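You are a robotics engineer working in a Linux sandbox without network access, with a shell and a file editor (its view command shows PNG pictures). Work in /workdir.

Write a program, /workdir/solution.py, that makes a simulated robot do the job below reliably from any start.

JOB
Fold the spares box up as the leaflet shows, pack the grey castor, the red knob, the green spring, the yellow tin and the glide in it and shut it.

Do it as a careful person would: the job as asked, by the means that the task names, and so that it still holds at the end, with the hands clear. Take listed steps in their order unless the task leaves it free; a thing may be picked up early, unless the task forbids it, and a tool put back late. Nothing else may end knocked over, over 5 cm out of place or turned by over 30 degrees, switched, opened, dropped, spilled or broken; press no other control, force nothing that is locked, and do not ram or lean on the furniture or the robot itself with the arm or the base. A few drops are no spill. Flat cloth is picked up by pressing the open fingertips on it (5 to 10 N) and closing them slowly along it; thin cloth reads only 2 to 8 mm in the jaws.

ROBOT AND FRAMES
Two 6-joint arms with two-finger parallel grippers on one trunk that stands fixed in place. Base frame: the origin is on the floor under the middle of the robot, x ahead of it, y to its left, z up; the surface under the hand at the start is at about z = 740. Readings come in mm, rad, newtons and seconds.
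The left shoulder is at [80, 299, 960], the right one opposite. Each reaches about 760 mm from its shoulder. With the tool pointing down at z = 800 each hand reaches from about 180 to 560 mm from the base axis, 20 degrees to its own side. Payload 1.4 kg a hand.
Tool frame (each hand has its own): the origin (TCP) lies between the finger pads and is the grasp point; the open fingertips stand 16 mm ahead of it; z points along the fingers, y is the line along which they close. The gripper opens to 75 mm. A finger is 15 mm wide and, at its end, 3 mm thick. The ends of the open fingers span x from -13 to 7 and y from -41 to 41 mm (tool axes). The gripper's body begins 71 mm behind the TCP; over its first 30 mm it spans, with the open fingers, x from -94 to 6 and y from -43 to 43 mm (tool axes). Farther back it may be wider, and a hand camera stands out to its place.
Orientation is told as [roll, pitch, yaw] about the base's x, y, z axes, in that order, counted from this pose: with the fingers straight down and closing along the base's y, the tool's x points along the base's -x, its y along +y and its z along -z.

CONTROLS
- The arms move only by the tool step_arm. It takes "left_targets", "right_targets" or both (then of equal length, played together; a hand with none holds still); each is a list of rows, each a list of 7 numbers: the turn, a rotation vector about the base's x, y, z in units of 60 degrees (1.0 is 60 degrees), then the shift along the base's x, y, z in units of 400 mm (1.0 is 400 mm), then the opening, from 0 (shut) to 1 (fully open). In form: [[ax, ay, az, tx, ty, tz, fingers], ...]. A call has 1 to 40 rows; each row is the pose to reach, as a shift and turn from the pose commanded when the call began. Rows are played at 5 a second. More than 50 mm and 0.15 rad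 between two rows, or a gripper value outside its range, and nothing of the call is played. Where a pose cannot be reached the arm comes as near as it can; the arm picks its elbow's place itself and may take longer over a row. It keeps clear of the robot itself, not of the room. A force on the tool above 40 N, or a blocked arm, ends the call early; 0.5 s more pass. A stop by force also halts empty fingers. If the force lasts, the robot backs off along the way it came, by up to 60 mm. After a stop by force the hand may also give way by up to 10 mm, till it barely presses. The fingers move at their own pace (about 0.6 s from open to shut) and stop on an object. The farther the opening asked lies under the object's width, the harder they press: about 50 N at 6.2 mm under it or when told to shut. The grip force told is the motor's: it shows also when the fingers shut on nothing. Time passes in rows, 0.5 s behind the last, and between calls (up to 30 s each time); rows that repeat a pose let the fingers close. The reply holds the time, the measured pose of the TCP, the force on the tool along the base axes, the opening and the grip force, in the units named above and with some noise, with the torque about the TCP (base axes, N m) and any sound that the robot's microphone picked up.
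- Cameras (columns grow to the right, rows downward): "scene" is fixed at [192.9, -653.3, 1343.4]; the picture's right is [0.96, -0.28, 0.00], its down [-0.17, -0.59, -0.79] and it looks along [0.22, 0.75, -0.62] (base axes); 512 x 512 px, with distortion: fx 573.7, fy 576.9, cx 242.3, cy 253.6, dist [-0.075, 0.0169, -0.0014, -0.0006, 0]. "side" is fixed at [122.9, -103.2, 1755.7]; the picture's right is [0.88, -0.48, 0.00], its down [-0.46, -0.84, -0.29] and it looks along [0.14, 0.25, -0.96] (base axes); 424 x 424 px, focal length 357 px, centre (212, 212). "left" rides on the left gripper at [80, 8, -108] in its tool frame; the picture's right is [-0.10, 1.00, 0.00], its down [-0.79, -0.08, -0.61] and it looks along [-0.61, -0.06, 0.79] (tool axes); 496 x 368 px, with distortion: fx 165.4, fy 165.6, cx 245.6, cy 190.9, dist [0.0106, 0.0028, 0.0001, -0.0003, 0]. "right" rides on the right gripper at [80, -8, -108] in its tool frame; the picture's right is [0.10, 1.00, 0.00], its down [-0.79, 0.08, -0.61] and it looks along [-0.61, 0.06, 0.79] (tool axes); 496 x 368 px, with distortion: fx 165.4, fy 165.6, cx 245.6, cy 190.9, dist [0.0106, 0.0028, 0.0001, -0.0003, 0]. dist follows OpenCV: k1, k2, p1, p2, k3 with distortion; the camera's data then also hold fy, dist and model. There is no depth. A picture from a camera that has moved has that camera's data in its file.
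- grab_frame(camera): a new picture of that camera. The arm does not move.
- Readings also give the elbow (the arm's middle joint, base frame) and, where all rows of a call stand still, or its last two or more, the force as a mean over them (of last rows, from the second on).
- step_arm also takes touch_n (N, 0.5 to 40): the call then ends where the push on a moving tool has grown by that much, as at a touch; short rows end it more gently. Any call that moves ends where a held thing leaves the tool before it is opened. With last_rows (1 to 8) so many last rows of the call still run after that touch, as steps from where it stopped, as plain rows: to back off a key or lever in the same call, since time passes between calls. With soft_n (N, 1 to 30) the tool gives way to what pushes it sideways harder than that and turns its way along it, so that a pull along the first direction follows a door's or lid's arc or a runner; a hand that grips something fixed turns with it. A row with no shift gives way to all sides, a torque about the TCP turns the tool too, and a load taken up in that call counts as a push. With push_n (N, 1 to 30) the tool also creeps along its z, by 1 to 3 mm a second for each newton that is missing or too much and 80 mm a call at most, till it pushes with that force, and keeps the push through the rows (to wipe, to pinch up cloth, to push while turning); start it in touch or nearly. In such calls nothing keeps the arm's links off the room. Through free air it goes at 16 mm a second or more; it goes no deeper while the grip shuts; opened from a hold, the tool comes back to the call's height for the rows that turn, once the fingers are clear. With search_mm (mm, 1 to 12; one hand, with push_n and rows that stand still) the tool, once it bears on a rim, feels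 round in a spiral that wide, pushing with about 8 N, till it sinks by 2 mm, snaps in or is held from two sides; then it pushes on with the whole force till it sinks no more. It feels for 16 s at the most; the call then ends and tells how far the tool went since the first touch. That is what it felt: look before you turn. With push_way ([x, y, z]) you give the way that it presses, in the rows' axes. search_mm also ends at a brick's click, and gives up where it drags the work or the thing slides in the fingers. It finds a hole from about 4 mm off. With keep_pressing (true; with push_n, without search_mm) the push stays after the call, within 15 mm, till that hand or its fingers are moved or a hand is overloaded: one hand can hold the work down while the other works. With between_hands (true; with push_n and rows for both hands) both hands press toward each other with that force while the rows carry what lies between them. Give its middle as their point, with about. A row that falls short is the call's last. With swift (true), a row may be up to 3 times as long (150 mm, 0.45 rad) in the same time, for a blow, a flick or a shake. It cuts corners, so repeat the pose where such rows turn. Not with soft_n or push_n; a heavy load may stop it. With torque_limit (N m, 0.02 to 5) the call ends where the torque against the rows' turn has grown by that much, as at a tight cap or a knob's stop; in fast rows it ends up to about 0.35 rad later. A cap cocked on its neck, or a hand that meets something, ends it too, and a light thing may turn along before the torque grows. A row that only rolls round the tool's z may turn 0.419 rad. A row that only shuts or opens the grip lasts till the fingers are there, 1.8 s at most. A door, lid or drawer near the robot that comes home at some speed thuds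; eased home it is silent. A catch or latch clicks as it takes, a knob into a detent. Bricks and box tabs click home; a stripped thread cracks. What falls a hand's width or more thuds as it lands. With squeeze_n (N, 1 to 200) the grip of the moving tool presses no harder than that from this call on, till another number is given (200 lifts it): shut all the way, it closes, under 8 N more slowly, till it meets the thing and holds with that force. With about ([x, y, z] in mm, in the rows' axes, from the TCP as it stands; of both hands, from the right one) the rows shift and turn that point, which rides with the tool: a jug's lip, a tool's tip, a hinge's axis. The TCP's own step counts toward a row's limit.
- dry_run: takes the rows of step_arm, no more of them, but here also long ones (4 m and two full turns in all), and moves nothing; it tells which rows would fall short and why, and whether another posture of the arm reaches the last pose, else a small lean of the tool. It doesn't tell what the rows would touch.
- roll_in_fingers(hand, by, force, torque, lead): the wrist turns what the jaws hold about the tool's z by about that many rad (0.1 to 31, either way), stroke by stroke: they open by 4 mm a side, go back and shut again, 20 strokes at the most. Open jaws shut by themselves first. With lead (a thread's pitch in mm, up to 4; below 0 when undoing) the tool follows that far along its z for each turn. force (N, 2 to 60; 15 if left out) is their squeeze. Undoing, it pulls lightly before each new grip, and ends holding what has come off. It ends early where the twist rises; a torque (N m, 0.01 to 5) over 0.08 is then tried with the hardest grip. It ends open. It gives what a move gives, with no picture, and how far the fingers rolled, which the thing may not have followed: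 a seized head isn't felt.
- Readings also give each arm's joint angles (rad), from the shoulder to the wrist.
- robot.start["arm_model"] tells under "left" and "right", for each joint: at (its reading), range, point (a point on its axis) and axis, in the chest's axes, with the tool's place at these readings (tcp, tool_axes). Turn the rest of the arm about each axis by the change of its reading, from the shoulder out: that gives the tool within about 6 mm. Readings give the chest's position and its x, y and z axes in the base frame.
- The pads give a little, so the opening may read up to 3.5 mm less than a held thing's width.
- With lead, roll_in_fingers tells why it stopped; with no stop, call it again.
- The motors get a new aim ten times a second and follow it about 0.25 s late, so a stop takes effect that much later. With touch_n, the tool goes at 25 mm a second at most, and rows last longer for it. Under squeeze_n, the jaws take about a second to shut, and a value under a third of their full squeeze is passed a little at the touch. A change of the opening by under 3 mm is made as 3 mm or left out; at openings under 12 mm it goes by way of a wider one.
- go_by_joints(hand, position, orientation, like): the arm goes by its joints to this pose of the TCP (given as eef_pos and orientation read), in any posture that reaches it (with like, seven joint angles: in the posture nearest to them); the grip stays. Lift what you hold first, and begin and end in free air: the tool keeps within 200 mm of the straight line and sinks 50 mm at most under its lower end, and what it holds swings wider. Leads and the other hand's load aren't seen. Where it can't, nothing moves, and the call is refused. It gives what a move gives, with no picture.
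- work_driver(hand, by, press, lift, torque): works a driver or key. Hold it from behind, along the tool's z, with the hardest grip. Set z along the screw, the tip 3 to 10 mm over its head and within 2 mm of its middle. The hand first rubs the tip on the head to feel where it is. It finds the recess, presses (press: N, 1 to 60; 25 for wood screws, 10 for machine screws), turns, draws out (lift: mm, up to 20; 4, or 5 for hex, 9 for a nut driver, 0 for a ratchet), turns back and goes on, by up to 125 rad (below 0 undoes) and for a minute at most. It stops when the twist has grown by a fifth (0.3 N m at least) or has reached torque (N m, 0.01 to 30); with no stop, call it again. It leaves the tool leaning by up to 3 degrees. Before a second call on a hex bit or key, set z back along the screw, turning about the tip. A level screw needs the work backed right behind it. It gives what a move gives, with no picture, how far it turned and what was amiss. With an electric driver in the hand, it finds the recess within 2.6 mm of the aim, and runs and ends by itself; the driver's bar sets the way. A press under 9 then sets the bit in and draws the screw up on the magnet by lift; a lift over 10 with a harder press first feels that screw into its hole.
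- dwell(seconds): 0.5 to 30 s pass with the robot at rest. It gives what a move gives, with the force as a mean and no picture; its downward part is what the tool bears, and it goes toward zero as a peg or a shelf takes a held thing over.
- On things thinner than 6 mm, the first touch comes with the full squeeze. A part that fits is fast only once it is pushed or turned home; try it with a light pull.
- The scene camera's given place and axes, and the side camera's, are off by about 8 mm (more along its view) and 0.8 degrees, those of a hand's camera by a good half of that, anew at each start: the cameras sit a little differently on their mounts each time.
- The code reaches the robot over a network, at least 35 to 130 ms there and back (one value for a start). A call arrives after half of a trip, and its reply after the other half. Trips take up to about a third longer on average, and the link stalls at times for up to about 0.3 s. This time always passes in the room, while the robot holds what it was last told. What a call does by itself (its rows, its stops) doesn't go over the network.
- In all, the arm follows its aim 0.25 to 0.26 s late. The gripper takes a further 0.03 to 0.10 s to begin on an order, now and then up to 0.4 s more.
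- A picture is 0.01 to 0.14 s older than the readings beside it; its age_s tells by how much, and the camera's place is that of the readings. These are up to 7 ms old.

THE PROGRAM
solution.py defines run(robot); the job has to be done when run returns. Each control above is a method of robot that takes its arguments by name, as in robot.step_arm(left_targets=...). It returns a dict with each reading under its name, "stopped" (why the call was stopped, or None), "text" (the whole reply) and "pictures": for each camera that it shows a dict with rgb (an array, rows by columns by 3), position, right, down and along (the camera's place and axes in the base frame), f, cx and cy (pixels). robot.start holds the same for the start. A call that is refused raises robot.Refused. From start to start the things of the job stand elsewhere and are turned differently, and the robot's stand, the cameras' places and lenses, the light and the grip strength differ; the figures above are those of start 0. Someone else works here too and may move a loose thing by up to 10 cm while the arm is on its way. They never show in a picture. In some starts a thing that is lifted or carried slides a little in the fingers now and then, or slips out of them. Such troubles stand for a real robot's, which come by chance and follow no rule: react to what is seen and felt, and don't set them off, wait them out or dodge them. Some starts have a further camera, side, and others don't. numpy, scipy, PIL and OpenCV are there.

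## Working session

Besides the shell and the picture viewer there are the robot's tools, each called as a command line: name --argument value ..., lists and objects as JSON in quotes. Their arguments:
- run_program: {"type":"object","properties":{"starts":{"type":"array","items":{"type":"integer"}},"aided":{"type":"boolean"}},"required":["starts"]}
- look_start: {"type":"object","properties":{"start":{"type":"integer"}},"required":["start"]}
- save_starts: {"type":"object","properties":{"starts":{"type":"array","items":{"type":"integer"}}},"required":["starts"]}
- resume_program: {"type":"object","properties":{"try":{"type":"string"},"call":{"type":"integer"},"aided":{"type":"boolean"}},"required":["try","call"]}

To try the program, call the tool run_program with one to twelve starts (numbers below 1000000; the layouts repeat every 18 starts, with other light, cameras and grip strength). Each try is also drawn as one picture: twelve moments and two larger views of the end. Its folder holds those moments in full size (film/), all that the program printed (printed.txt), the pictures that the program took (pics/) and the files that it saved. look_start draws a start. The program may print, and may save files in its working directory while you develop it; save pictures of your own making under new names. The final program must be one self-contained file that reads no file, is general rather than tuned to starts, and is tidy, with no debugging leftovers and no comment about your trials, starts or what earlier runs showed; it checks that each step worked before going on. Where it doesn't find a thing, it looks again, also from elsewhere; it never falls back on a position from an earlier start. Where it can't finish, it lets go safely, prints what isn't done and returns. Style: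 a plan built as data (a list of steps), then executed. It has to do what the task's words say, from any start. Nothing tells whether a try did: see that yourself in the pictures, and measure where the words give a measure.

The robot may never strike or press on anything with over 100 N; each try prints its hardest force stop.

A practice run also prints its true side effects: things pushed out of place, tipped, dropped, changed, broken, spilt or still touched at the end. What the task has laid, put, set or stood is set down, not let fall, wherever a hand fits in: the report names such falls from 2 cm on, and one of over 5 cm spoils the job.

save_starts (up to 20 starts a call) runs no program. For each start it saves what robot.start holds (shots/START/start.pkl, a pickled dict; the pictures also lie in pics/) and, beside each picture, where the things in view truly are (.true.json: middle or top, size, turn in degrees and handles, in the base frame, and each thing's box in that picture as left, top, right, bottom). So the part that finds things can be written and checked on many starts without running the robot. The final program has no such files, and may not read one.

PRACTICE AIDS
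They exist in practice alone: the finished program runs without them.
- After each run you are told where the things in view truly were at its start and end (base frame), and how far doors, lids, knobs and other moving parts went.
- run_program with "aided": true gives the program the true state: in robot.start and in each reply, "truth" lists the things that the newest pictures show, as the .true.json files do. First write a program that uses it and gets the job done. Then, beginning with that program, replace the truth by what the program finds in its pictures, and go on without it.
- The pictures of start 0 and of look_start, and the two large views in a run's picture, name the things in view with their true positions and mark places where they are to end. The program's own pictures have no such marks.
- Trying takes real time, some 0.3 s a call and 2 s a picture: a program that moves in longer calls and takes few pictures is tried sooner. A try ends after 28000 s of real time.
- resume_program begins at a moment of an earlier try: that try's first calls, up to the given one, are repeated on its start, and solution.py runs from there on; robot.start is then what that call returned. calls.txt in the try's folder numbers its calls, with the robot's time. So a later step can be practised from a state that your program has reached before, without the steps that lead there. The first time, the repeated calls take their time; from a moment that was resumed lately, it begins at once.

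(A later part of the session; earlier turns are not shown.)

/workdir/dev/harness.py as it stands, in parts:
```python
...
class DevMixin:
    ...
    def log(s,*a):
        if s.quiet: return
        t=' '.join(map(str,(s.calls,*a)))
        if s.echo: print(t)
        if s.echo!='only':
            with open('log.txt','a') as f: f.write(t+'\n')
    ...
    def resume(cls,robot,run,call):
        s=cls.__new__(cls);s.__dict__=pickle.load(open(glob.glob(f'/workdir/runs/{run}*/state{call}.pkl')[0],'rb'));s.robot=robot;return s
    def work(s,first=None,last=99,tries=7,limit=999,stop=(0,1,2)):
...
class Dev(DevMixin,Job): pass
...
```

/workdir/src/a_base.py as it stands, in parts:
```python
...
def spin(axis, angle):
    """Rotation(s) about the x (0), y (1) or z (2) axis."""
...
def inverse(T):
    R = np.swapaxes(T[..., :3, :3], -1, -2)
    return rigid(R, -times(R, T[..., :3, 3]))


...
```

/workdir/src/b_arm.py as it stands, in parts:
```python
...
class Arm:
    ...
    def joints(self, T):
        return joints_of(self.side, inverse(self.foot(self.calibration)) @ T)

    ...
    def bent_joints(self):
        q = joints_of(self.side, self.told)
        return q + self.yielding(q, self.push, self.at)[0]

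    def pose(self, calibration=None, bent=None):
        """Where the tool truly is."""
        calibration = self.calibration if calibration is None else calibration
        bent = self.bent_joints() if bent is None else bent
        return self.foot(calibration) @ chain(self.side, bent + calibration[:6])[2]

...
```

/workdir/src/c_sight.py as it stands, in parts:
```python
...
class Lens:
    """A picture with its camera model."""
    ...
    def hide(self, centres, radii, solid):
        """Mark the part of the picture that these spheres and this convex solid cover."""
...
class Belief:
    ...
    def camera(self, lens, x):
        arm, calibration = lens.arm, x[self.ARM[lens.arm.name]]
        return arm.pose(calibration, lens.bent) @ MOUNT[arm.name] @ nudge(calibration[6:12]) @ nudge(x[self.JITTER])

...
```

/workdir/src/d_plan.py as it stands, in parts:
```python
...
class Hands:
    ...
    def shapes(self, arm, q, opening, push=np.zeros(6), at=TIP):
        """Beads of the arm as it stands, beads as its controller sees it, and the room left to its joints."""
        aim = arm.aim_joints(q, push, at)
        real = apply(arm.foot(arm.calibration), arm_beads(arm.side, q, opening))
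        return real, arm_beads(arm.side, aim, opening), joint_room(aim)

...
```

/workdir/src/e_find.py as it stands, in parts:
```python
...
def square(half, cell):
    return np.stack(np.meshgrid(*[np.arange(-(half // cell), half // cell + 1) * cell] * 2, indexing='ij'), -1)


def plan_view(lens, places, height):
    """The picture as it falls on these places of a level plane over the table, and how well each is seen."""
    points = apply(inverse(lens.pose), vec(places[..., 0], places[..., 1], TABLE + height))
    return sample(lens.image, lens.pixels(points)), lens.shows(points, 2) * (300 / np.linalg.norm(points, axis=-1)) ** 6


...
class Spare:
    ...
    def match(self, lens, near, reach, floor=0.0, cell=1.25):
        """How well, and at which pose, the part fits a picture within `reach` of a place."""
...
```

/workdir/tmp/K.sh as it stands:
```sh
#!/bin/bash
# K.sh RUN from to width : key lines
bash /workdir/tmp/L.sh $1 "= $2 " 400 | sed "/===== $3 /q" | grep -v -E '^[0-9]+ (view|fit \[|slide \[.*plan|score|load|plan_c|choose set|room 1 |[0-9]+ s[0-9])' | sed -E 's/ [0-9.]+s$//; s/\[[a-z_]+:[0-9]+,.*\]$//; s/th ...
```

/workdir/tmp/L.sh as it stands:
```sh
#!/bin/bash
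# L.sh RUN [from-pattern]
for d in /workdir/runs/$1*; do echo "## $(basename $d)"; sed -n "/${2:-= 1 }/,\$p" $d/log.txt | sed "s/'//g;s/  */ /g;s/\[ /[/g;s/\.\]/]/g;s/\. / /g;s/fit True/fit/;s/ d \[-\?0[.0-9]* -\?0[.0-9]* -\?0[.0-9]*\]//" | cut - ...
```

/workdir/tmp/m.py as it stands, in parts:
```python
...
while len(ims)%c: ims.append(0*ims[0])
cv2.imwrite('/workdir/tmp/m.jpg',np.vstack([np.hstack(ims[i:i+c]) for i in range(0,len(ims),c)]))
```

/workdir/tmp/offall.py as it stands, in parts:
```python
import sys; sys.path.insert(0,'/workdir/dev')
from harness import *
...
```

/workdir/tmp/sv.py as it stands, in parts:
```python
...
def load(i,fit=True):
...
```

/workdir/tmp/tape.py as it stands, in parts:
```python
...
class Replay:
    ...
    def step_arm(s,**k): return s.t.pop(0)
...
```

```bash
cd /workdir; for r in 21 22 30; do bash tmp/L.sh 062_start$r '= 9 ' 300 | sed "/===== 10 /q" | grep -v -E '^[0-9]+ (view|fit \[|room 1 )' | sed -E 's/ (Lbe|Lfe|Lside|Rbe|Rfe|Rside|front|inner|top)=-?[0-9]+//g; s/ [0-9.]+s$//; s/\[[a-z_]+:[0-9]+,.*\]$//' | cut -c1-130 | head -27; done
```

```text
## 062_start21
471 ===== 9 fold the far wing up t=996 real=1605
471 choose cracking 0.05 left [217 1 0 47] None
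474 touch [65 221 4] plan [67 217 3] w74.5 [0 0 -8] F [0 0 -16] 
475 gripped [65 222 4] plan [67 217 3] w72.4 [-4 0 -19] F [-6 1 -26] 
476 tipped [60 225 -2] plan [67 217 3] w49.0 [-8 0 -18] F [7 2 -26] 
484 B 395 -9 11.2 Rwing=23
486 T 387 -11 11.0
486 choose folding_over 2.24 left [217 -60 0 0] [-60 170 135 0 0]
489 hold [-62 163 5] plan [-60 170 3] w0.0 [0 0 -11] F [3 3 -14] 
493 22 s1.0 [141 217 0] [146 219 0] plan [141 217 0] w0.0 [-1 0 0] F [-5 1 -3] 
494 22 s1.0 [141 217 0] [142 220 2] plan [140 219 9] w0.0 [-6 0 1] F [-3 -1 -1] 
495 22 s1.3 [141 217 0] [143 220 2] plan [137 220 10] w0.0 [-7 0 1] F [-10 2 -1] 
496 22 s1.6 [141 217 0] [143 220 3] plan [137 219 11] w0.0 [-9 0 1] F [-10 0 0] 
497 22 s1.9 [141 217 0] [143 220 3] plan [138 219 11] w0.0 [-11 0 1] F [-5 -1 -2] 
499 *driven [143 220 3] plan [138 219 11] w0.0 [-11 0 1] F [-5 -1 -2] 387 -11 11.0 Rwing=12
499 drive 22 -> 22 of 62 7 calls
500 22 s1.0 [141 217 3] [146 219 0] plan [141 217 3] w0.0 [-1 0 0] F [-5 1 -3] 
501 22 s1.0 [141 217 3] [143 219 2] plan [140 218 11] w0.0 [-6 0 1] F [-9 2 2] 
502 22 s1.3 [141 217 3] [143 219 3] plan [137 219 12] w0.0 [-7 0 1] F [-11 2 1] 
503 23 s1.6 [141 217 3] [143 219 4] plan [137 218 13] w0.0 [-9 0 1] F [-6 0 1] 
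504 24 s1.9 [141 217 4] [143 219 5] plan [137 218 14] w0.0 [-11 0 1] F [-10 1 0] 
506 *driven [143 219 5] plan [137 218 14] w0.0 [-11 0 1] F [-10 1 0] 387 -11 11.0 Rwing=14
506 drive 22 -> 24 of 169 7 calls
515 B 394 -9 11.4 Rwing=9
517 T 388 -11 11.0
517 choose folding_over 2.32 left [207.2 -60 0 0 ] [-60 170 135 0 0]
## 062_start22
543 ===== 9 fold the far wing up t=1218 real=1825
543 choose cracking 0.04 left [217 1 0 47] None
546 touch [64 221 3] plan [67 217 3] w74.9 [0 0 -8] F [1 1 -14] 
547 gripped [65 221 3] plan [67 217 3] w72.7 [-4 0 -19] F [-7 2 -23] 
548 tipped [58 222 -3] plan [67 217 3] w46.3 [-8 0 -18] F [2 4 -23] 
555 B 370 10 -6.8 Rwing=8
557 T 365 8 -7.0
557 choose folding_over 3.08 left [217 -60 0 -20] [-60 142 180 0 0]
560 hold [-61 140 6] plan [-60 142 3] w0.0 [0 0 -11] F [0 0 -16] 
564 8 s1.0 [144 217 0] [150 221 2] plan [144 217 0] w0.0 [-1 0 0] F [-7 0 -2] 
565 20 s1.0 [141 217 8] [142 223 8] plan [146 220 12] w0.0 [-10 0 1] F [2 0 -1] 
566 19 s1.0 [142 217 7] [142 223 8] plan [137 222 19] w0.0 [-9 0 1] F [-12 0 1] 
567 21 s1.3 [141 217 9] [141 225 9] plan [137 222 18] w0.0 [-12 0 1] F [-2 0 -1] 
568 20 s1.6 [141 217 8] [140 228 8] plan [136 223 19] w0.0 [-14 0 1] F [-16 0 1] 
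569 20 s1.9 [141 217 8] [139 231 7] plan [136 226 18] w0.0 [-16 0 2] F [-11 -1 0] 
570 !! stopped in row 1 (left hand): the arm was blocked (hand on something outside); the command (left, array([1, 1, 0]), [0.13, 
570 TROUBLE a move was cut short: stopped in row 1 (left hand): the arm was blocke 
583 B 375 15 -2.6 Rwing=5
585 T 370 11 -3.0
585 choose cracking 0.04 left [217 1 0 47] None
589 touch [56 214 9] plan [67 217 3] w74.4 [0 0 -8] F [2 0 -12] 
590 gripped [68 217 5] plan [67 217 3] w50.4 [-4 0 -19] F [-1 0 -21] 
591 touch [56 215 10] plan [69 217 3] w74.9 [0 0 -8] F [0 1 -14] 
592 gripped [68 217 6] plan [69 217 3] w49.9 [-4 0 -19] F [-4 2 -22] 
593 touch [58 216 10] plan [72 217 3] w74.6 [0 0 -8] F [-2 1 -16] 
594 gripped [68 217 7] plan [72 217 3] w53.3 [-4 0 -19] F [-4 2 -24] 
## 062_start30
705 ===== 9 fold the far wing up t=1526 real=2351
705 choose cracking 1.02 left [217 -1 -16 47] None
709 touch [64 220 9] plan [67 217 3] w74.3 [0 0 -8] F [-3 -2 -13] 
710 gripped [77 219 5] plan [67 217 3] w48.5 [-4 0 -19] F [3 0 -22] 
711 touch [69 219 8] plan [69 217 3] w74.9 [0 0 -8] F [2 0 -14] 
712 gripped [79 218 5] plan [69 217 3] w49.6 [-4 0 -19] F [-4 -3 -22] 
713 touch [69 218 9] plan [72 217 3] w74.3 [0 0 -8] F [1 -3 -13] 
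714 !! None ["left hand out of reach, approached as far as the arm can: row 1 (row 1: the arm cant take that pose from this postur
714 TROUBLE a move was cut short: out of reach 
714 TROUBLE again the left arm cannot reach 
714 choose cracking 1.14 left [217 -1 -16 47] None
714 TROUBLE the left arm cannot reach 
714 TROUBLE again the left arm cannot reach 
714 choose cracking 1.14 left [217 -1 -16 47] None
714 TROUBLE the left arm cannot reach 
714 TROUBLE again the left arm cannot reach 
714 choose cracking 1.14 left [217 -1 -16 47] None
714 TROUBLE the left arm cannot reach 
714 TROUBLE again the left arm cannot reach 
714 choose cracking 1.14 left [217 -1 -16 47] None
714 TROUBLE the left arm cannot reach 
714 TROUBLE again the left arm cannot reach 
714 FAILED
714 ===== 10 fold the near wing up t=1554 real=2393
```

```bash
cd /workdir; for r in 19 21 22 ; do bash tmp/L.sh 062_start$r '= 13 ' 300 | grep -v -E '^[0-9]+ (view|fit \[|room 1 |B |choose set|load)' | sed -E 's/ (Lbe|Lfe|Lside|Rbe|Rfe|Rside|front|inner|top)=-?[0-9]+//g; s/ [0-9.]+s$//; s/\[[a-z_]+:[0-9]+,.*\]$//; s/ real=.*//' | awk '/ score /{s=$3" "$4; next} {print $0, s; s=""}' | cut -c1-125 | head -48; done
```

```text
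## 062_start19 
883 ===== 13 pack the grey castor t=2181 
883 plan_carry grey castor right [0 -10] 58 
886 sight grey castor 4.7 [230 -302]/-20 true [227 -302 760]/5 tilt 90 0.84 
888 sight grey castor 10.5 [230 -302]/-50 true [227 -302 760]/5 tilt 90 0.78 
888 TROUBLE the grey castor has moved  
903 T 407 -17 7.0 Lwing=100 flap=58 Rwing=92 
915 plan_carry grey castor right [0 -10] 59 
918 sight grey castor 3.5 [230 -302]/-20 true [227 -302 760]/5 tilt 90 0.84 
920 sight grey castor 14.0 [230 -302]/-60 true [227 -302 760]/5 tilt 90 0.79 
920 TROUBLE the grey castor has moved  
935 T 407 -17 7.0 flap=58 
947 TIMEUP 
955 END 407 -17 7.0 Lwing=100 flap=58 Rwing=92 
## 062_start21 
840 ===== 13 pack the grey castor t=1770 
840 plan_carry grey castor right [0 -10] 47 
843 sight grey castor 1.2 [234 -301]/-10 true [227 -302 760]/5 tilt 90 0.87 
845 sight grey castor 1.2 [234 -302]/-10 true [227 -302 760]/5 tilt 90 0.87 
853 fit False [853] [0.49] 
853 sight grey castor 62.2 [376 1]/-60 true [368 2 763]/127 tilt 90 0.71 
853 ===== 14 pack the red knob t=1804 
853 plan_carry red knob right [40 5] 32 
855 sight red knob 2.8 [251 -423]/0 true [244 -422 756]/150 tilt 0 0.88 
857 sight red knob 1.2 [252 -423]/0 true [244 -422 756]/150 tilt 0 0.89 
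862 fit False [862] [0.43] 
865 sight red knob 7.1 [443 -31]/0 true [437 -31 759]/113 tilt 0 0.84 
865 ===== 15 pack the green spring t=1830 
865 plan_carry green spring right [180 20] 18 
867 sight green spring 1.8 [504 -354]/130 true [496 -355 753]/-45 tilt 90 0.90 
869 sight green spring 1.2 [503 -354]/130 true [496 -355 753]/-45 tilt 90 0.89 
874 fit False [874] [0.47] 
877 fit False [877] [0.43] 
877 sight green spring 4.4 [437 21]/-170 true [429 21 756]/5 tilt 90 0.79 
877 ===== 16 pack the yellow tin t=1854 
877 plan_carry yellow tin left [100 20] 3 
880 sight yellow tin 1.2 [260 405]/0 true [253 401 751]/200 tilt 0 0.84 
882 sight yellow tin 0.0 [260 405]/0 true [253 401 751]/200 tilt 0 0.85 
888 fit False [888] [0.31] 
891 fit False [891] [0.32] 
891 TROUBLE the yellow tin is not where it was  0.43 0.44
905 T 397 -14 6.0 flap=54 
929 ===== 17 pack the glide t=1990 
929 plan_carry glide left [60 5] 50 
932 sight glide 1.8 [418 396]/0 true [410 393 760]/197 tilt 0 0.81 
934 sight glide 1.8 [417 394]/0 true [410 393 760]/197 tilt 0 0.79 
943 TROUBLE the glide is not where it was  0.35 0.40
958 T 397 -14 6.0 back=39 Lwing=91 lid=8 flap=54 Rwing=11 
970 aside glide 
970 TROUBLE no hand can carry the glide there  
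984 T 397 -14 6.0 Lwing=91 lid=8 flap=54 
1008 plan_carry glide left [140 5] 54 
1012 TROUBLE the glide is not where it was  0.00 0.50
1026 T 397 -14 6.0 back=39 Lwing=91 lid=8 flap=54 Rwing=11 
1050 TROUBLE again not found: glide  
1074 TROUBLE not found: glide  
1088 T 397 -14 6.0 back=39 Lwing=91 lid=8 flap=54 
1112 TROUBLE again not found: glide  
1112 TIMEUP 
1120 END 397 -14 6.0 back=39 Lwing=91 lid=8 flap=54 Rwing=11 
## 062_start22 
806 ===== 13 pack the grey castor t=1821 
806 plan_carry grey castor right [0 -10] 46 
809 sight grey castor 1.2 [283 -303]/-10 true [277 -302 760]/5 tilt 90 0.83 
811 sight grey castor 1.2 [283 -302]/-10 true [277 -302 760]/5 tilt 90 0.79 
813 !! stopped in row 1 (right hand): the held thing left the tool; the commanded pose is now the (left, array([-1, -1, 0]), 
813 TROUBLE a move was cut short: stopped in row 1 (right hand): the held thing le  
827 T 390 -13 0.0 back=40 Lwing=92 lid=7 flap=55 
851 plan_carry grey castor right [-20 5] 156 
854 sight grey castor 5.3 [290 -299]/-30 true [283 -300 760]/-10 tilt 90 0.82 
856 sight grey castor 1.2 [291 -299]/-30 true [283 -300 760]/-10 tilt 90 0.78 
864 TROUBLE the grey castor is not where it was  0.62 0.62
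878 T 390 -13 0.0 flap=55 
902 TROUBLE again not found: grey castor  
926 TROUBLE not found: grey castor  
940 T 390 -13 0.0 flap=55 
964 ===== 14 pack the red knob t=2231 
964 plan_carry red knob right [280 20] 76 
967 sight red knob 2.5 [373 -382]/0 true [365 -383 756]/-32 tilt 0 0.86 
969 sight red knob 1.2 [373 -380]/0 true [365 -383 756]/-32 tilt 0 0.86 
977 sight red knob 26.0 [396 -43]/0 true [389 -42 759]/-13 tilt 0 0.74 
977 ===== 15 pack the green spring t=2269 
977 plan_carry green spring right [-20 32] 61 
979 sight green spring 0.0 [612 -133]/70 true [606 -134 753]/252 tilt 90 0.84 
981 sight green spring 0.0 [612 -133]/70 true [606 -134 753]/252 tilt 90 0.82 
989 sight green spring 11.4 [454 -42]/-20 true [444 -42 756]/160 tilt 90 0.70 
989 ===== 16 pack the yellow tin t=2296 
989 plan_carry yellow tin left [0 5] 32 
992 fit False [992] [0.33] 
992 sight yellow tin 2.8 [494 372]/0 true [490 369 751]/127 tilt 0 0.91 
994 sight yellow tin 0.0 [494 372]/0 true [490 369 751]/127 tilt 0 0.91 
1002 sight yellow tin 22.3 [432 24]/0 true [426 21 754]/66 tilt 0 0.74 
1002 ===== 17 pack the glide t=2327 
1002 plan_carry glide left [0 32] 102 
1004 sight glide 1.8 [674 228]/0 true [667 225 760]/153 tilt 0 0.82 
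1006 sight glide 1.2 [674 229]/0 true [667 225 760]/153 tilt 0 0.82 
1014 TROUBLE the glide is not where it was  0.10 0.42
1029 T 391 -13 0.0 flap=55 
1053 TROUBLE again not found: glide  
1077 TROUBLE not found: glide  
1091 T 391 -13 0.0 flap=55 
1115 TROUBLE again not found: glide  
1115 TIMEUP 
1123 END 391 -13 0.0 back=39 Lwing=92 lid=7 flap=55 Rwing=12 
```

```bash
cd /workdir; cat > tmp/s.py <<'E'
import sys,glob,cv2,numpy as np
# s.py RUN:s886,v12+RUN2:... width cols  (files by prefix+number)
ims=[]
for spec in sys.argv[1].split('+'):
  run,ids=spec.split(':');d=glob.glob(f'/workdir/runs/{run}*')[0]
  for i in ids.split(','):
    f=glob.glob(f'{d}/{i[0]}{int(i[1:]):03d}.jpg')
    if not f: print('missing',run,i);continue
    im=cv2.imread(f[0]);w=int(sys.argv[2]);im=cv2.resize(im,(w,int(w*368/496)),interpolation=cv2.INTER_AREA)
    cv2.putText(im,run[-2:]+' '+i,(5,18),0,.6,(0,0,255),2);ims.append(im)
c=int(sys.argv[3])
while len(ims)%c: ims.append(0*ims[0])
cv2.imwrite('/workdir/tmp/m.jpg',np.vstack([np.hstack(ims[i:i+c]) for i in range(0,len(ims),c)]))
E
python3 tmp/s.py 062_start19:s886,s888+062_start21:s853,s891,s943+062_start22:s864,s977,s1002,s1014 496 3
```

```text
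(no output)
```

View /workdir/tmp/m.jpg

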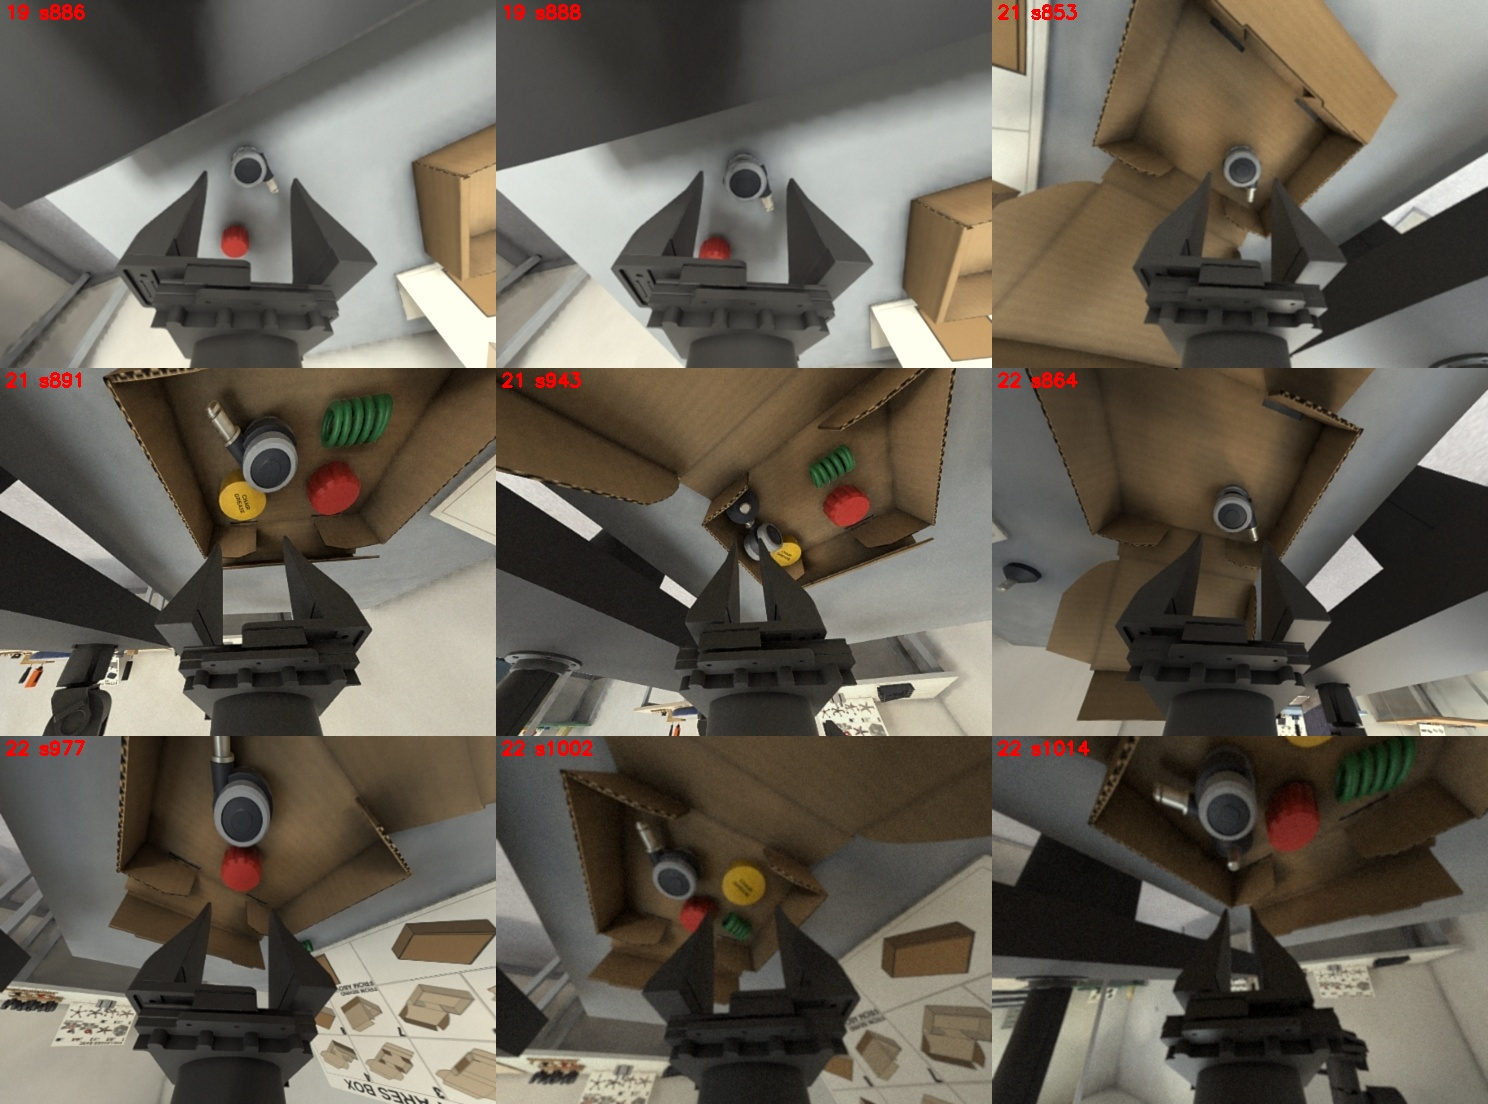

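```bash
cd /workdir; cp solution.py tmp/sol_062.py; cat > solution.py <<'E'
import numpy as np
def run(robot):
    def mv(l=None,r=None,n=1,g=1,**k):
        kw={}
        for name,d in (('left',l),('right',r)):
            if d is not None: kw[name+'_targets']=[[0,0,0,*(np.array(d)*(i+1)/n/400),g] for i in range(n)]+[[0,0,0,*(np.array(d)/400),g]]*2
        rep=robot.step_arm(**kw,**k)
        ex=[t for t in rep['text'].split('\n') if t and not t.startswith(('time_s','left_','right_','chest','left joints allow','right joints allow','stops so far'))]
        print(l,r,'L',np.round(rep['left_eef_pos']),'R',np.round(rep['right_eef_pos']),np.round(rep['right_force']),rep['stopped'],ex)
        return rep
    s=robot.start;L=np.array(s['left_eef_pos']);R=np.array(s['right_eef_pos'])
    print(L,R)
    mv(l=[300,400,950]-L,r=[300,-420,950]-R,n=10)
    print('A: out of reach forward, then back')
    mv(l=[400,0,0],n=10);mv(l=[-30,0,0]);mv(l=[-370,0,0],n=10)
    print('B: right presses table; left stops by touch')
    rep=mv(r=[0,0,-225],n=10,g=0)
    L=np.array(rep['left_eef_pos'])
    mv(l=[300,430,790]-L,n=10,g=0)
    mv(l=[0,0,-300],n=12,g=0)
    mv(r=[0,0,0],g=0)
    mv(r=[0,0,225],l=[0,0,150],n=10,g=0)
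    print('C: arms meet')
    rep=mv(r=[0,0,0],g=0);L=np.array(rep['left_eef_pos']);R=np.array(rep['right_eef_pos'])
    mv(l=[350,150,950]-L,r=[350,-20,950]-R,n=12,g=0)
    mv(l=[0,-120,0],n=6,g=0);mv(l=[0,30,0],g=0);mv(l=[0,90,0],n=3,g=0)
E
```

```text
(no output)
```

run_program --starts '[0]'

```text
start 0: the program ran to its end; ended at 28 s after 14 calls; force stops 2, the hardest at 40 N; side effects: none; picture: runs/063_start0/film.png
truly, at the start (base frame, mm): spares box middle [341.0, 47.0, 741.0], turned -12.0 degrees; grey castor middle [250.0, -250.0, 760.0], turned -85.0 degrees; spares box inside top [341.0, 48.0, 743.0], turned -12.0 degrees; red knob middle [332.0, -204.0, 756.0], turned -166.0 degrees; green spring middle [482.0, -152.0, 753.0], turned -127.0 degrees; yellow tin middle [367.0, 466.0, 751.0], turned -59.0 degrees; glide middle [216.0, 402.0, 760.0], turned -35.0 degrees; spares box lid middle [382.0, 244.0, 741.0], turned to 0.0 degrees (shut 90.0, open 0.0); spares box lid flap middle [402.0, 335.0, 741.0], turned to 0.0 degrees (shut 90.0, open 0.0); spares box inner wall middle [308.0, -113.0, 741.0], turned to -0.0 degrees (shut 90.0, open 0.0); spares box left lid wing middle [273.0, 270.0, 741.0], turned to 0.0 degrees (shut 90.0, open 0.0); spares box wall top middle [314.0, -84.0, 741.0], turned to -0.0 degrees (shut 90.0, open 0.0); spares box front wall middle [320.0, -55.0, 741.0], turned to -0.0 degrees (shut 90.0, open 0.0); spares box right lid wing middle [493.0, 224.0, 741.0], turned to 0.0 degrees (shut 90.0, open 0.0); spares box back wall middle [362.0, 148.0, 741.0], turned to -0.0 degrees (shut 90.0, open 0.0); grey castor wheels middle [227.0, -252.0, 760.0], turned to -0.0 degrees (shut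 0.0, open 360.0)
truly, at the end (base frame, mm): spares box middle [341.0, 47.0, 741.0], turned -12.0 degrees; grey castor middle [250.0, -250.0, 760.0], turned -85.0 degrees; spares box inside top [341.0, 48.0, 743.0], turned -12.0 degrees; red knob middle [332.0, -204.0, 756.0], turned -166.0 degrees; green spring middle [482.0, -152.0, 753.0], turned -127.0 degrees; yellow tin middle [367.0, 466.0, 751.0], turned -59.0 degrees; glide middle [216.0, 402.0, 760.0], turned -35.0 degrees; spares box lid middle [382.0, 244.0, 741.0], turned to 0.0 degrees (shut 90.0, open 0.0); spares box front wall middle [320.0, -55.0, 741.0], turned to -0.0 degrees (shut 90.0, open 0.0); spares box wall top middle [314.0, -84.0, 741.0], turned to -0.0 degrees (shut 90.0, open 0.0); spares box left lid wing middle [273.0, 270.0, 741.0], turned to 0.0 degrees (shut 90.0, open 0.0); spares box back wall middle [362.0, 148.0, 741.0], turned to -0.0 degrees (shut 90.0, open 0.0); spares box inner wall middle [308.0, -113.0, 741.0], turned to -0.0 degrees (shut 90.0, open 0.0); spares box lid flap middle [402.0, 335.0, 741.0], turned to 0.0 degrees (shut 90.0, open 0.0); spares box right front ear middle [440.0, -79.0, 741.0], turned to -0.0 degrees (shut 90.0, open 0.0); spares box right side middle [462.0, 21.0, 741.0], turned to 0.0 degrees (shut 90.0, open 0.0)
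truly, parts that move: spares box lid turns from 90 (shut) to 0 (open) degrees: 0 at the start, 0 to 0 on the way, 0 at the end; spares box lid flap turns from 90 (shut) to 0 (open) degrees: 0 at the start, 0 to 0 on the way, 0 at the end; spares box inner wall turns from 90 (shut) to 0 (open) degrees: -0 at the start, -0 to -0 on the way, -0 at the end; spares box left lid wing turns from 90 (shut) to 0 (open) degrees: 0 at the start, 0 to 0 on the way, 0 at the end; spares box wall top turns from 90 (shut) to 0 (open) degrees: -0 at the start, -0 to -0 on the way, -0 at the end; spares box front wall turns from 90 (shut) to 0 (open) degrees: -0 at the start, -0 to -0 on the way, -0 at the end; spares box right lid wing turns from 90 (shut) to 0 (open) degrees: 0 at the start, 0 to 0 on the way, 0 at the end; spares box back wall turns from 90 (shut) to 0 (open) degrees: -0 at the start, -0 to -0 on the way, -0 at the end
[381.  287.5 952.1] [ 314.5 -114.8  976.4]
[-81.  112.5  -2.1] [ -14.5 -305.2  -26.4] L [300. 399. 949.] R [ 295. -420.  952.] [-2.  1. -1.] None []
A: out of reach forward, then back
[400, 0, 0] None L [468. 400. 953.] R [ 295. -420.  952.] [-2.  1. -2.] None ['left hand out of reach, approached as far as the arm can: row 5 (row 5: joint 4 at its end (1 is at the shoulder); short by 32.0 mm and 0.0 rad)']
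[-30, 0, 0] None L [440. 396. 945.] R [ 295. -420.  952.] [-2.  1. -1.] None []
[-370, 0, 0] None L [111. 403. 949.] R [ 295. -420.  952.] [-2.  1. -1.] None ["left hand out of reach, approached as far as the arm can: row 9 (row 9: the arm would meet the robot's body; short by 5.0 mm and 0.0 rad)"]
B: right presses table; left stops by touch
None [0, 0, -225] L [111. 403. 949.] R [ 302. -423.  756.] [-1. -1.  1.] stopped in row 11 (right hand): the force on the tool passed its limit at 40 N (the readings are from after the stop); the commanded pose is now the measured one ['stopped in row 11 (right hand): the force on the tool passed its limit at 40 N (the readings are from after the stop); the commanded pose is now the measured one']
[ 188.7   27.  -159. ] None L [296. 428. 791.] R [ 302. -423.  756.] [0. 0. 0.] None []
[0, 0, -300] None L [302. 432. 756.] R [ 302. -423.  756.] [-1.  0. -0.] stopped in row 4 (left hand): the force on the tool passed its limit at 40 N (the readings are from after the stop); the commanded pose is now the measured one ['stopped in row 4 (left hand): the force on the tool passed its limit at 40 N (the readings are from after the stop); the commanded pose is now the measured one']
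None [0, 0, 0] L [302. 432. 756.] R [ 302. -423.  756.] [-1.  0.  0.] None []
[0, 0, 150] [0, 0, 225] L [299. 429. 900.] R [ 302. -423.  978.] [-0.  1. -2.] None []
C: arms meet
None [0, 0, 0] L [299. 429. 900.] R [ 302. -423.  978.] [-0.  1. -2.] None []
[  50.8 -279.4   50. ] [ 48.4 403.1 -28.2] L [353. 153. 955.] R [349. -19. 956.] [-4. -3. -2.] None []
[0, -120, 0] None L [353. 128. 957.] R [349. -19. 956.] [-3. -4. -2.] None ['left hand out of reach, approached as far as the arm can: row 2 (row 2: the arm would meet the other arm; short by 15.0 mm and 0.0 rad)']
[0, 30, 0] None L [352. 155. 953.] R [349. -19. 956.] [-4. -4. -1.] None []
[0, 90, 0] None L [353. 244. 954.] R [349. -19. 956.] [-4. -3. -1.] None []
```

```bash
cd /workdir; bash tmp/L.sh 062_start32 '= 2 ' 120 | sed -n '/^105 slide/,/^141 slide/p' | awk 'NR<6 || NR%6<2' | head -30; grep -h -E '^[0-9]+ slide \[ *[0-9]+ +-?[0-9]+ +-?[0-9]+\] \[' runs/062_*/log.txt | wc -l; for d in runs/062_*; do awk '/ slide \[[^p]*$/{g=$0} / B /{if(g){print FILENAME, g, "->", $3,$4,$5; g=""}}' $d/log.txt | sed 's/runs.062_start//; s/.log.txt//; s/  */ /g'; done; python3 tmp/s.py 062_start32:v136,v139 700 2
```

```text
105 slide [265 21 -162] [385 65 -194]
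105 choose holding 0.01 left [-35 -105 90 0 0] [0 215 -135 0 0] 0.2s
108 fit [108] [0.87] d [0 -0.1 0 ]
109 fit [109] [0.99] d [-0.1 -0.3 -0 ]
111 slide [-32 -109 4] plan [-41 -107 4] w0.0 [0 0 -11] F [-2 -2 -14] 
111 slide [5 213 5] plan [5 213 4] w0.0 [0 0 -11] F [-1 -1 -11] 
112 slide [-32 -109 4] plan [-51 -107 4] w0.0 [-1 0 -11] F [-6 -2 -14] 
114 slide [4 210 5] plan [3 211 4] w0.0 [0 0 -11] F [-1 2 -11] 
115 slide [-76 -112 4] plan [-80 -104 4] w0.0 [-9 -1 -11] F [-7 1 -10] 
117 slide [2 208 5] plan [2 206 4] w0.0 [0 0 -11] F [-2 0 -11] 
118 slide [-109 -108 5] plan [-109 -100 4] w0.0 [-8 1 -11] F [-6 3 -8] 
120 slide [1 205 5] plan [0 200 4] w0.0 [0 0 -11] F [-2 -2 -13] 
121 slide [-137 -100 5] plan [-138 -96 4] w0.0 [-7 3 -11] F [-6 4 -7] 
123 slide [-1 199 5] plan [-3 193 4] w0.0 [0 -3 -11] F [-2 -5 -10] 
124 slide [-168 -90 4] plan [-166 -91 4] w0.0 [-7 4 -11] F [-4 3 -8] 
126 slide [-2 187 5] plan [-6 184 4] w0.0 [-1 -5 -11] F [-2 -5 -10] 
127 slide [-195 -84 4] plan [-193 -85 4] w0.0 [-6 4 -11] F [-7 4 -8] 
129 slide [-5 174 5] plan [-10 173 4] w0.0 [-2 -6 -11] F [-4 -4 -10] 
130 slide [-211 -81 4] plan [-211 -80 4] w0.0 [-6 4 -11] F [-6 4 -9] 
132 slide [-5 174 5] plan [-10 173 4] w0.0 [-3 -6 -11] F [-4 -5 -10] 
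134 view right 162 [80 240 206] 180 0.9s
141 T 345 64 177.0 Lfe=-23 Lside=79
141 slide [341 63 -183] [405 65 -194]
24
19 115 slide [341 -34 24] [317 -34 24] [405 -95 14] -> 342 -34 24.2
19 146 slide [341 -34 24] [385 -15 14] -> 370 -22 19.3
19 322 slide [362 -28 15] [385 25 7] -> 378 13 10.0
19 679 slide [373 6 14] [405 -15 0] -> 401 -12 4.4
21 96 slide [383 -27 -9] [405 -55 0] -> 398 -52 -2.7
21 669 slide [396 -9 12] [405 -15 0] -> 402 -13 7.5
21 692 slide [402 -13 7] [405 -15 0] -> 404 -13 5.4
22 211 slide [385 -33 1] [405 -15 -7] -> 399 -13 -5.6
22 659 slide [364 14 -1] [405 -15 0] -> 397 -13 -0.4
24 61 slide [ 498 -162 -1] [405 -55 0] -> 413 -63 -1.2
24 567 slide [381 -27 3] [405 -15 0] -> 387 -17 3.9
24 585 slide [387 -17 4] [405 -15 0] -> 400 -17 0.9
28 115 slide [ 322 -129 -28] [405 -15 7] -> 392 -23 2.1
28 153 slide [392 -23 2] [405 -15 0] -> 399 -16 0.7
30 24 slide [ 432 -120 -15] [405 -55 0] -> 405 -56 -2.1
30 160 slide [383 -54 -5] [405 -55 0] -> 388 -55 -4.0
30 207 slide [389 -54 -4] [405 -15 -7] -> 394 -26 -6.8
30 244 slide [392 -24 -7] [405 -15 -7] -> 395 -21 -7.6
30 282 slide [391 -20 -8] [405 -15 -7] -> 392 -20 -7.7
30 316 slide [392 -19 -8] [405 -15 0] -> 396 -19 -6.8
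30 486 slide [414 -6 -28] [405 -15 0] -> 410 -17 -7.9
32 105 slide [ 265 21 -162] [ 385 65 -194] -> 341 63 -183.1
32 141 slide [ 341 63 -183] [ 405 65 -194] -> 385 67 -189.9
34 37 slide [470 -51 -11] [405 -15 -7] -> 411 -15 -9.2
```

View /workdir/tmp/m.jpg

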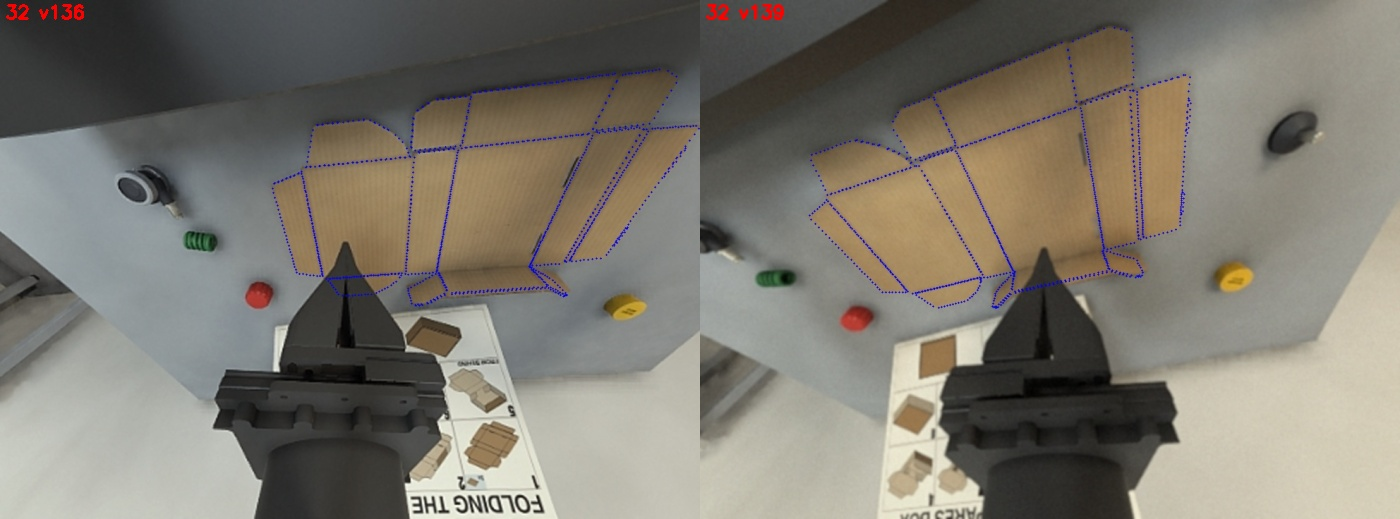

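```bash
cd /workdir; bash tmp/K.sh 062_start24 4 6 150 | grep -v -E ' (hold|touch|ear more|choose turning_ear) ' | head -36; bash tmp/K.sh 062_start24 12 13 150 | sed -E 's/ (Lbe|Lfe|Lside|Rbe|Rfe|Rside|front|inner|top)=-?[0-9]+//g' | head -24;  bash tmp/L.sh 062_start24 '= 16 ' 150 | grep -E 'TROUBLE|aside|plan_c|sight' | head -8; grep -A6 '===== 1 ' runs/062_start24/log.txt | head -0; grep -E '^[0-9]+ (grey|red|green|yellow|glide)' runs/062_start24/log.txt
```

```text
## 062_start24
236 ===== 4 turn the far front ear in t=491
243 ear [98 -114 38] plan [102 -114 39] w2.2 [0 0 0] F [2 1 0] 
244 ear [77 -40 37] plan [84 -34 39] w2.2 [2 1 0] F [-3 1 0] 
248 B 415 -64 -1.6 Lbe=-32 Lfe=-32 Lside=84 Rbe=-7 Rfe=82 Rside=84 inner=3 top=5
252 T 417 -66 -3.0 inner=3 Lbe=-32 Lside=84 Rbe=-8 Rfe=91 Rside=83 top=6
252 ===== 5 turn the far back ear in t=528
259 ear [103 117 29] plan [101 114 33] w2.2 [0 0 0] F [1 -1 -3] 
260 ear [54 75 30] plan [56 73 33] w2.2 [0 -2 0] F [5 -5 -2] 
262 B 414 -63 -2.8 Lbe=-32 Lfe=-32 Lside=84 Rbe=44 Rfe=82 Rside=84 inner=3 top=5
266 T 417 -65 -3.0 Lfe=-32 Lside=84 Rbe=46 Rfe=90 Rside=84 top=6
273 ear [73 106 27] plan [68 103 33] w2.2 [0 0 0] F [0 1 -3] 
274 ear [80 50 25] plan [84 34 33] w2.4 [2 -1 0] F [7 -2 0] 
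278 B 415 -62 -2.8 Lbe=-32 Lfe=-32 Lside=84 Rbe=78 Rfe=82 Rside=84 inner=3 top=5
282 T 416 -58 0.0 inner=3 Lbe=-32 Lfe=-32 Lside=83 Rbe=90 Rfe=90 Rside=83 top=6
289 ear [61 87 27] plan [56 82 33] w2.9 [0 0 0] F [0 2 -2] 
290 ear [79 52 22] plan [84 34 33] w2.6 [2 -1 0] F [-6 5 -2] 
294 B 414 -54 0.6 Lbe=-32 Lfe=-32 Lside=84 Rbe=75 Rfe=82 Rside=84 inner=3 top=5
298 T 415 -48 4.0 inner=3 Lbe=-32 Lfe=-32 Lside=83 Rbe=91 Rfe=90 Rside=84 top=6
305 ear [62 89 26] plan [57 84 33] w2.6 [0 0 0] F [-1 2 -2] 
306 ear [79 53 22] plan [84 34 33] w2.4 [2 -1 0] F [0 2 0] 
310 B 413 -45 4.4 Lbe=-32 Lfe=-32 Lside=84 Rbe=73 Rfe=82 Rside=84 inner=3 top=5
314 T 412 -39 8.0 inner=3 Lbe=-32 Lfe=-32 Lside=82 Rbe=92 Rfe=90 Rside=82 top=6
316 fit False [316] [0.39]
316 TROUBLE the box is not where it was 
328 B 408 -35 8.3 Lbe=-32 Lfe=-32 Lside=84 Rbe=73 Rfe=83 Rside=84 inner=3 top=5
330 T 412 -39 8.0 inner=3 Lbe=-32 Lfe=-32 Lside=82 Rfe=90 top=6
330 FAILED
330 ===== 6 turn the near front ear in t=683
## 062_start24
716 ===== 12 raise the back wall t=1519
716 choose lifting_lid 1.16 left [-1 220 1 -30 0.5] [0 15 90 -20 28]
719 hold [5 17 8] plan [0 15 6] w0.0 [0 0 -11] F [0 1 -16] 
723 wing [-90 221 25] plan [-90 220 27] w2.6 [0 0 0] F [-1 0 -1] 
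726 *lifted [-91 132 133] plan [-90 126 136] w2.6 [0 -2 1] F [2 -4 3] 404 -19 1.0 back=55 Lwing=94 lid=4 flap=57 Rbe
735 B 402 -17 0.7 Lwing=94 Rwing=101 back=16 flap=57
737 T 404 -19 1.0 back=18 Lwing=95 lid=-1 flap=57 Rwing=99
737 choose swinging_lid inf
737 TROUBLE no room for the hands 
749 B 401 -18 0.7 Lwing=95 Rwing=101 back=15 flap=57 lid=3
751 T 404 -19 1.0 back=18
751 choose swinging_lid inf
751 TROUBLE no room for the hands 
763 B 401 -18 0.7 Lwing=95 Rwing=101 back=15 flap=57 lid=3
765 T 404 -19 1.0 flap=57
765 choose swinging_lid inf
765 TROUBLE no room for the hands 
777 B 401 -18 0.8 Lwing=95 Rwing=101 back=16 flap=57 lid=2
779 T 404 -19 1.0 back=18 Lwing=95 lid=-1 flap=57 Rwing=99
779 choose swinging_lid inf
779 TROUBLE no room for the hands 
791 B 401 -17 0.8 Lwing=95 Rwing=101 back=16 flap=57 lid=2
793 T 404 -19 1.0 back=18 Lwing=95 lid=-1 flap=57 Rwing=99
898 aside yellow tin
898 plan_carry yellow tin left [20 5] 43 0.1s
901 sight yellow tin 3.5 [363 396]/0 true [367 395 751]/156 tilt 0
903 sight yellow tin 1.2 [363 398]/0 true [367 395 751]/156 tilt 0
911 sight yellow tin 1.2 [405 393]/0 true [409 389 751]/135 tilt 0
911 TROUBLE no hand can carry the yellow tin there [put_in:108, pack:325, carry:256, plan_carry:49, plan_carry:235]
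937 aside yellow tin
937 plan_carry yellow tin left [20 5] 43 0.1s
36 grey castor [ 376 -402]/0/5 tilt 90
36 red knob [ 694 -206]/0 true [ 696 -206  756]/254 tilt 0
36 green spring [ 550 -447]/110 true [ 550 -446  753]/-69 tilt 90
36 yellow tin [387 208]/0 true [391 208 751]/70 tilt 0
36 glide [522 245]/0 true [525 245 760]/-43 tilt 0
```

```bash
cd /workdir; ls runs/062_start19/pics | sed -n '1,3p;$p'; ls runs/062_start19/pics | wc -l; grep -n -E '^(88[4-8]) ' runs/062_start19/calls.txt; ls runs/062_start19/pics | grep -E '^(88[4-8])' ; cat runs/062_start19/pics/$(ls runs/062_start19/pics | grep json | tail -1) | head -c 700; ls dev tmp | tr '\n' ' '
```

```text
000_left.json
000_left.png
000_right.json
992_right.png
620
884:884 2189.2 s step_arm
885:885 2191.4 s step_arm
886:886 2191.5 s grab_frame
887:887 2193.3 s step_arm
888:888 2193.4 s grab_frame
{"position": [358.7, -246.5, 1079.1], "right": [-0.9487, 0.3112, 0.0554], "down": [0.2811, 0.7504, 0.5982], "along": [0.1446, 0.5832, -0.7994], "f": 165.4, "cx": 245.6, "cy": 190.9, "fy": 165.6, "dist": [0.0106, 0.0028, 0.0001, -0.0003, 0], "model": "radial", "age_s": 0.106}dev: __pycache__ core.py exp1.py exp2.py harness.py kin.py lib.py ops.py shape.py vis.py  tmp: K.sh L.sh a.png a.txt a1.py a2.py a3.py an.py b.txt beads.py cal1.py cal2.py cal3.py cal4.py cal5.py cal6.py cal7.py cal8.py cal9.py col.py crop.py dbg.py dry.py e1.py e2.py ed.py end.py fits.pkl fuse.py g.py geo.py kin0.py leaf.png leaf.py m.jpg m.py m0.png m1.png m2.png map.log map.pkl map.py mont.py mos.png o3.txt o4.txt o6.txt oA.txt off1.py off2.py off3.py offall.py ortho.py prof r1.py r2.py r3.py r4.py r5.py r6.py rect.py s.py sol_062.py sv.py sv0.pkl sv1.pkl sv10.pkl sv11.pkl sv12.pkl sv13.pkl sv14.pkl sv15.pkl sv16.pkl sv17.pkl sv2.pkl sv3.pkl sv4.pkl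 sv5.pkl sv6.pkl sv7.pkl sv8.pkl sv9.pkl t1.py t2.py t3.py tape.py top.py top2.py truth.py worlds.pkl 
```

```bash
cd /workdir; cat > tmp/pic.py <<'E'
import sys;sys.path.insert(0,'/workdir/dev')
from harness import *
import json
from PIL import Image
def picture(run,call):
    d=glob.glob(f'/workdir/runs/{run}*')[0]
    grabs=[int(l.split()[0]) for l in open(d+'/calls.txt') if 'grab_frame' in l]
    fs=sorted(glob.glob(d+'/pics/*.png'),key=lambda f:int(os.path.basename(f).split('_')[0]));fs=[f for f in fs if not os.path.basename(f).startswith('000')]
    assert len(fs)==len(grabs),(len(fs),len(grabs))
    f=fs[grabs.index(call)];p=json.load(open(f[:-3]+'json'));p['rgb']=np.array(Image.open(f))[...,:3];p['cam']=f.split('_')[-1][:-4];return p
def state(run,call):
    d=glob.glob(f'/workdir/runs/{run}*')[0]
    ns=sorted(int(os.path.basename(f)[5:-4]) for f in glob.glob(d+'/state*.pkl'));n=max([k for k in ns if k<=call and k>0] or [ns[1]])
    J=Dev.resume(None,run,n);J.echo='only';return J
def lens_of(J,run,call):
    p=picture(run,call);arm=[a for a in J.arms if a.name==p['cam']][0]
    lens=Lens(p,J.gains[arm],arm);arm.told=lens.pose@inverse(MOUNT[arm.name]);arm.push=np.zeros(6);lens.bent=arm.bent_joints();lens.pose=J.belief.camera(lens,J.belief.x)
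    lens.hide(J.shapes(arm,arm.joints(arm.pose()),75)[0],RADII,SHELF);lens.n=call
    return lens
E
cat > tmp/c1.py <<'E'
from pic import *
import re
rows=[]
for d in sorted(glob.glob('/workdir/runs/062_*')):
    for l in open(d+'/log.txt'):
        m=re.match(r'(\d+) +sight grey castor .*\[ *(-?\d+) +(-?\d+)\]/(-?\d+) true .*\]/(-?\d+)',l)
        if m: rows.append((os.path.basename(d),*map(int,m.groups())))
print(len(rows),[(r[0][-2:],r[1],r[4],r[5]) for r in rows])
ims=[]
for run,call,x,y,yaw,true in rows[:18]:
    J=state(run,call);lens=lens_of(J,run,call)
    P=square(60,0.5)@spin(2,rad(true))[:2,:2].T+[x,y]
    rgb,_=plan_view(lens,P,20);im=np.clip(rgb[::-1,::-1,::-1],0,255).astype('u1').copy()
    for k in range(0,241,20): im[k,::4]=(0,0,255) if k==120 else (255,0,0);im[::4,k]=(0,0,255) if k==120 else (255,0,0)
    cv2.putText(im,f'{run[-2:]} {call} {yaw-true}',(3,12),0,.45,(0,0,255),1);ims.append(im)
while len(ims)%6: ims.append(0*ims[0])
cv2.imwrite('/workdir/tmp/m.jpg',np.vstack([np.hstack(ims[i:i+6]) for i in range(0,len(ims),6)]))
E
cd tmp; python3 c1.py
```

```text
18 [('19', 886, -20, 5), ('19', 888, -50, 5), ('19', 918, -20, 5), ('19', 920, -60, 5), ('21', 843, -10, 5), ('21', 845, -10, 5), ('21', 853, -60, 127), ('22', 809, -10, 5), ('22', 811, -10, 5), ('22', 854, -30, -10), ('22', 856, -30, -10), ('24', 796, -40, 5), ('24', 798, -30, 5), ('24', 800, -20, 5), ('30', 920, -10, 5), ('30', 922, -10, 5), ('30', 924, -10, 5), ('30', 932, 40, 122)]
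```

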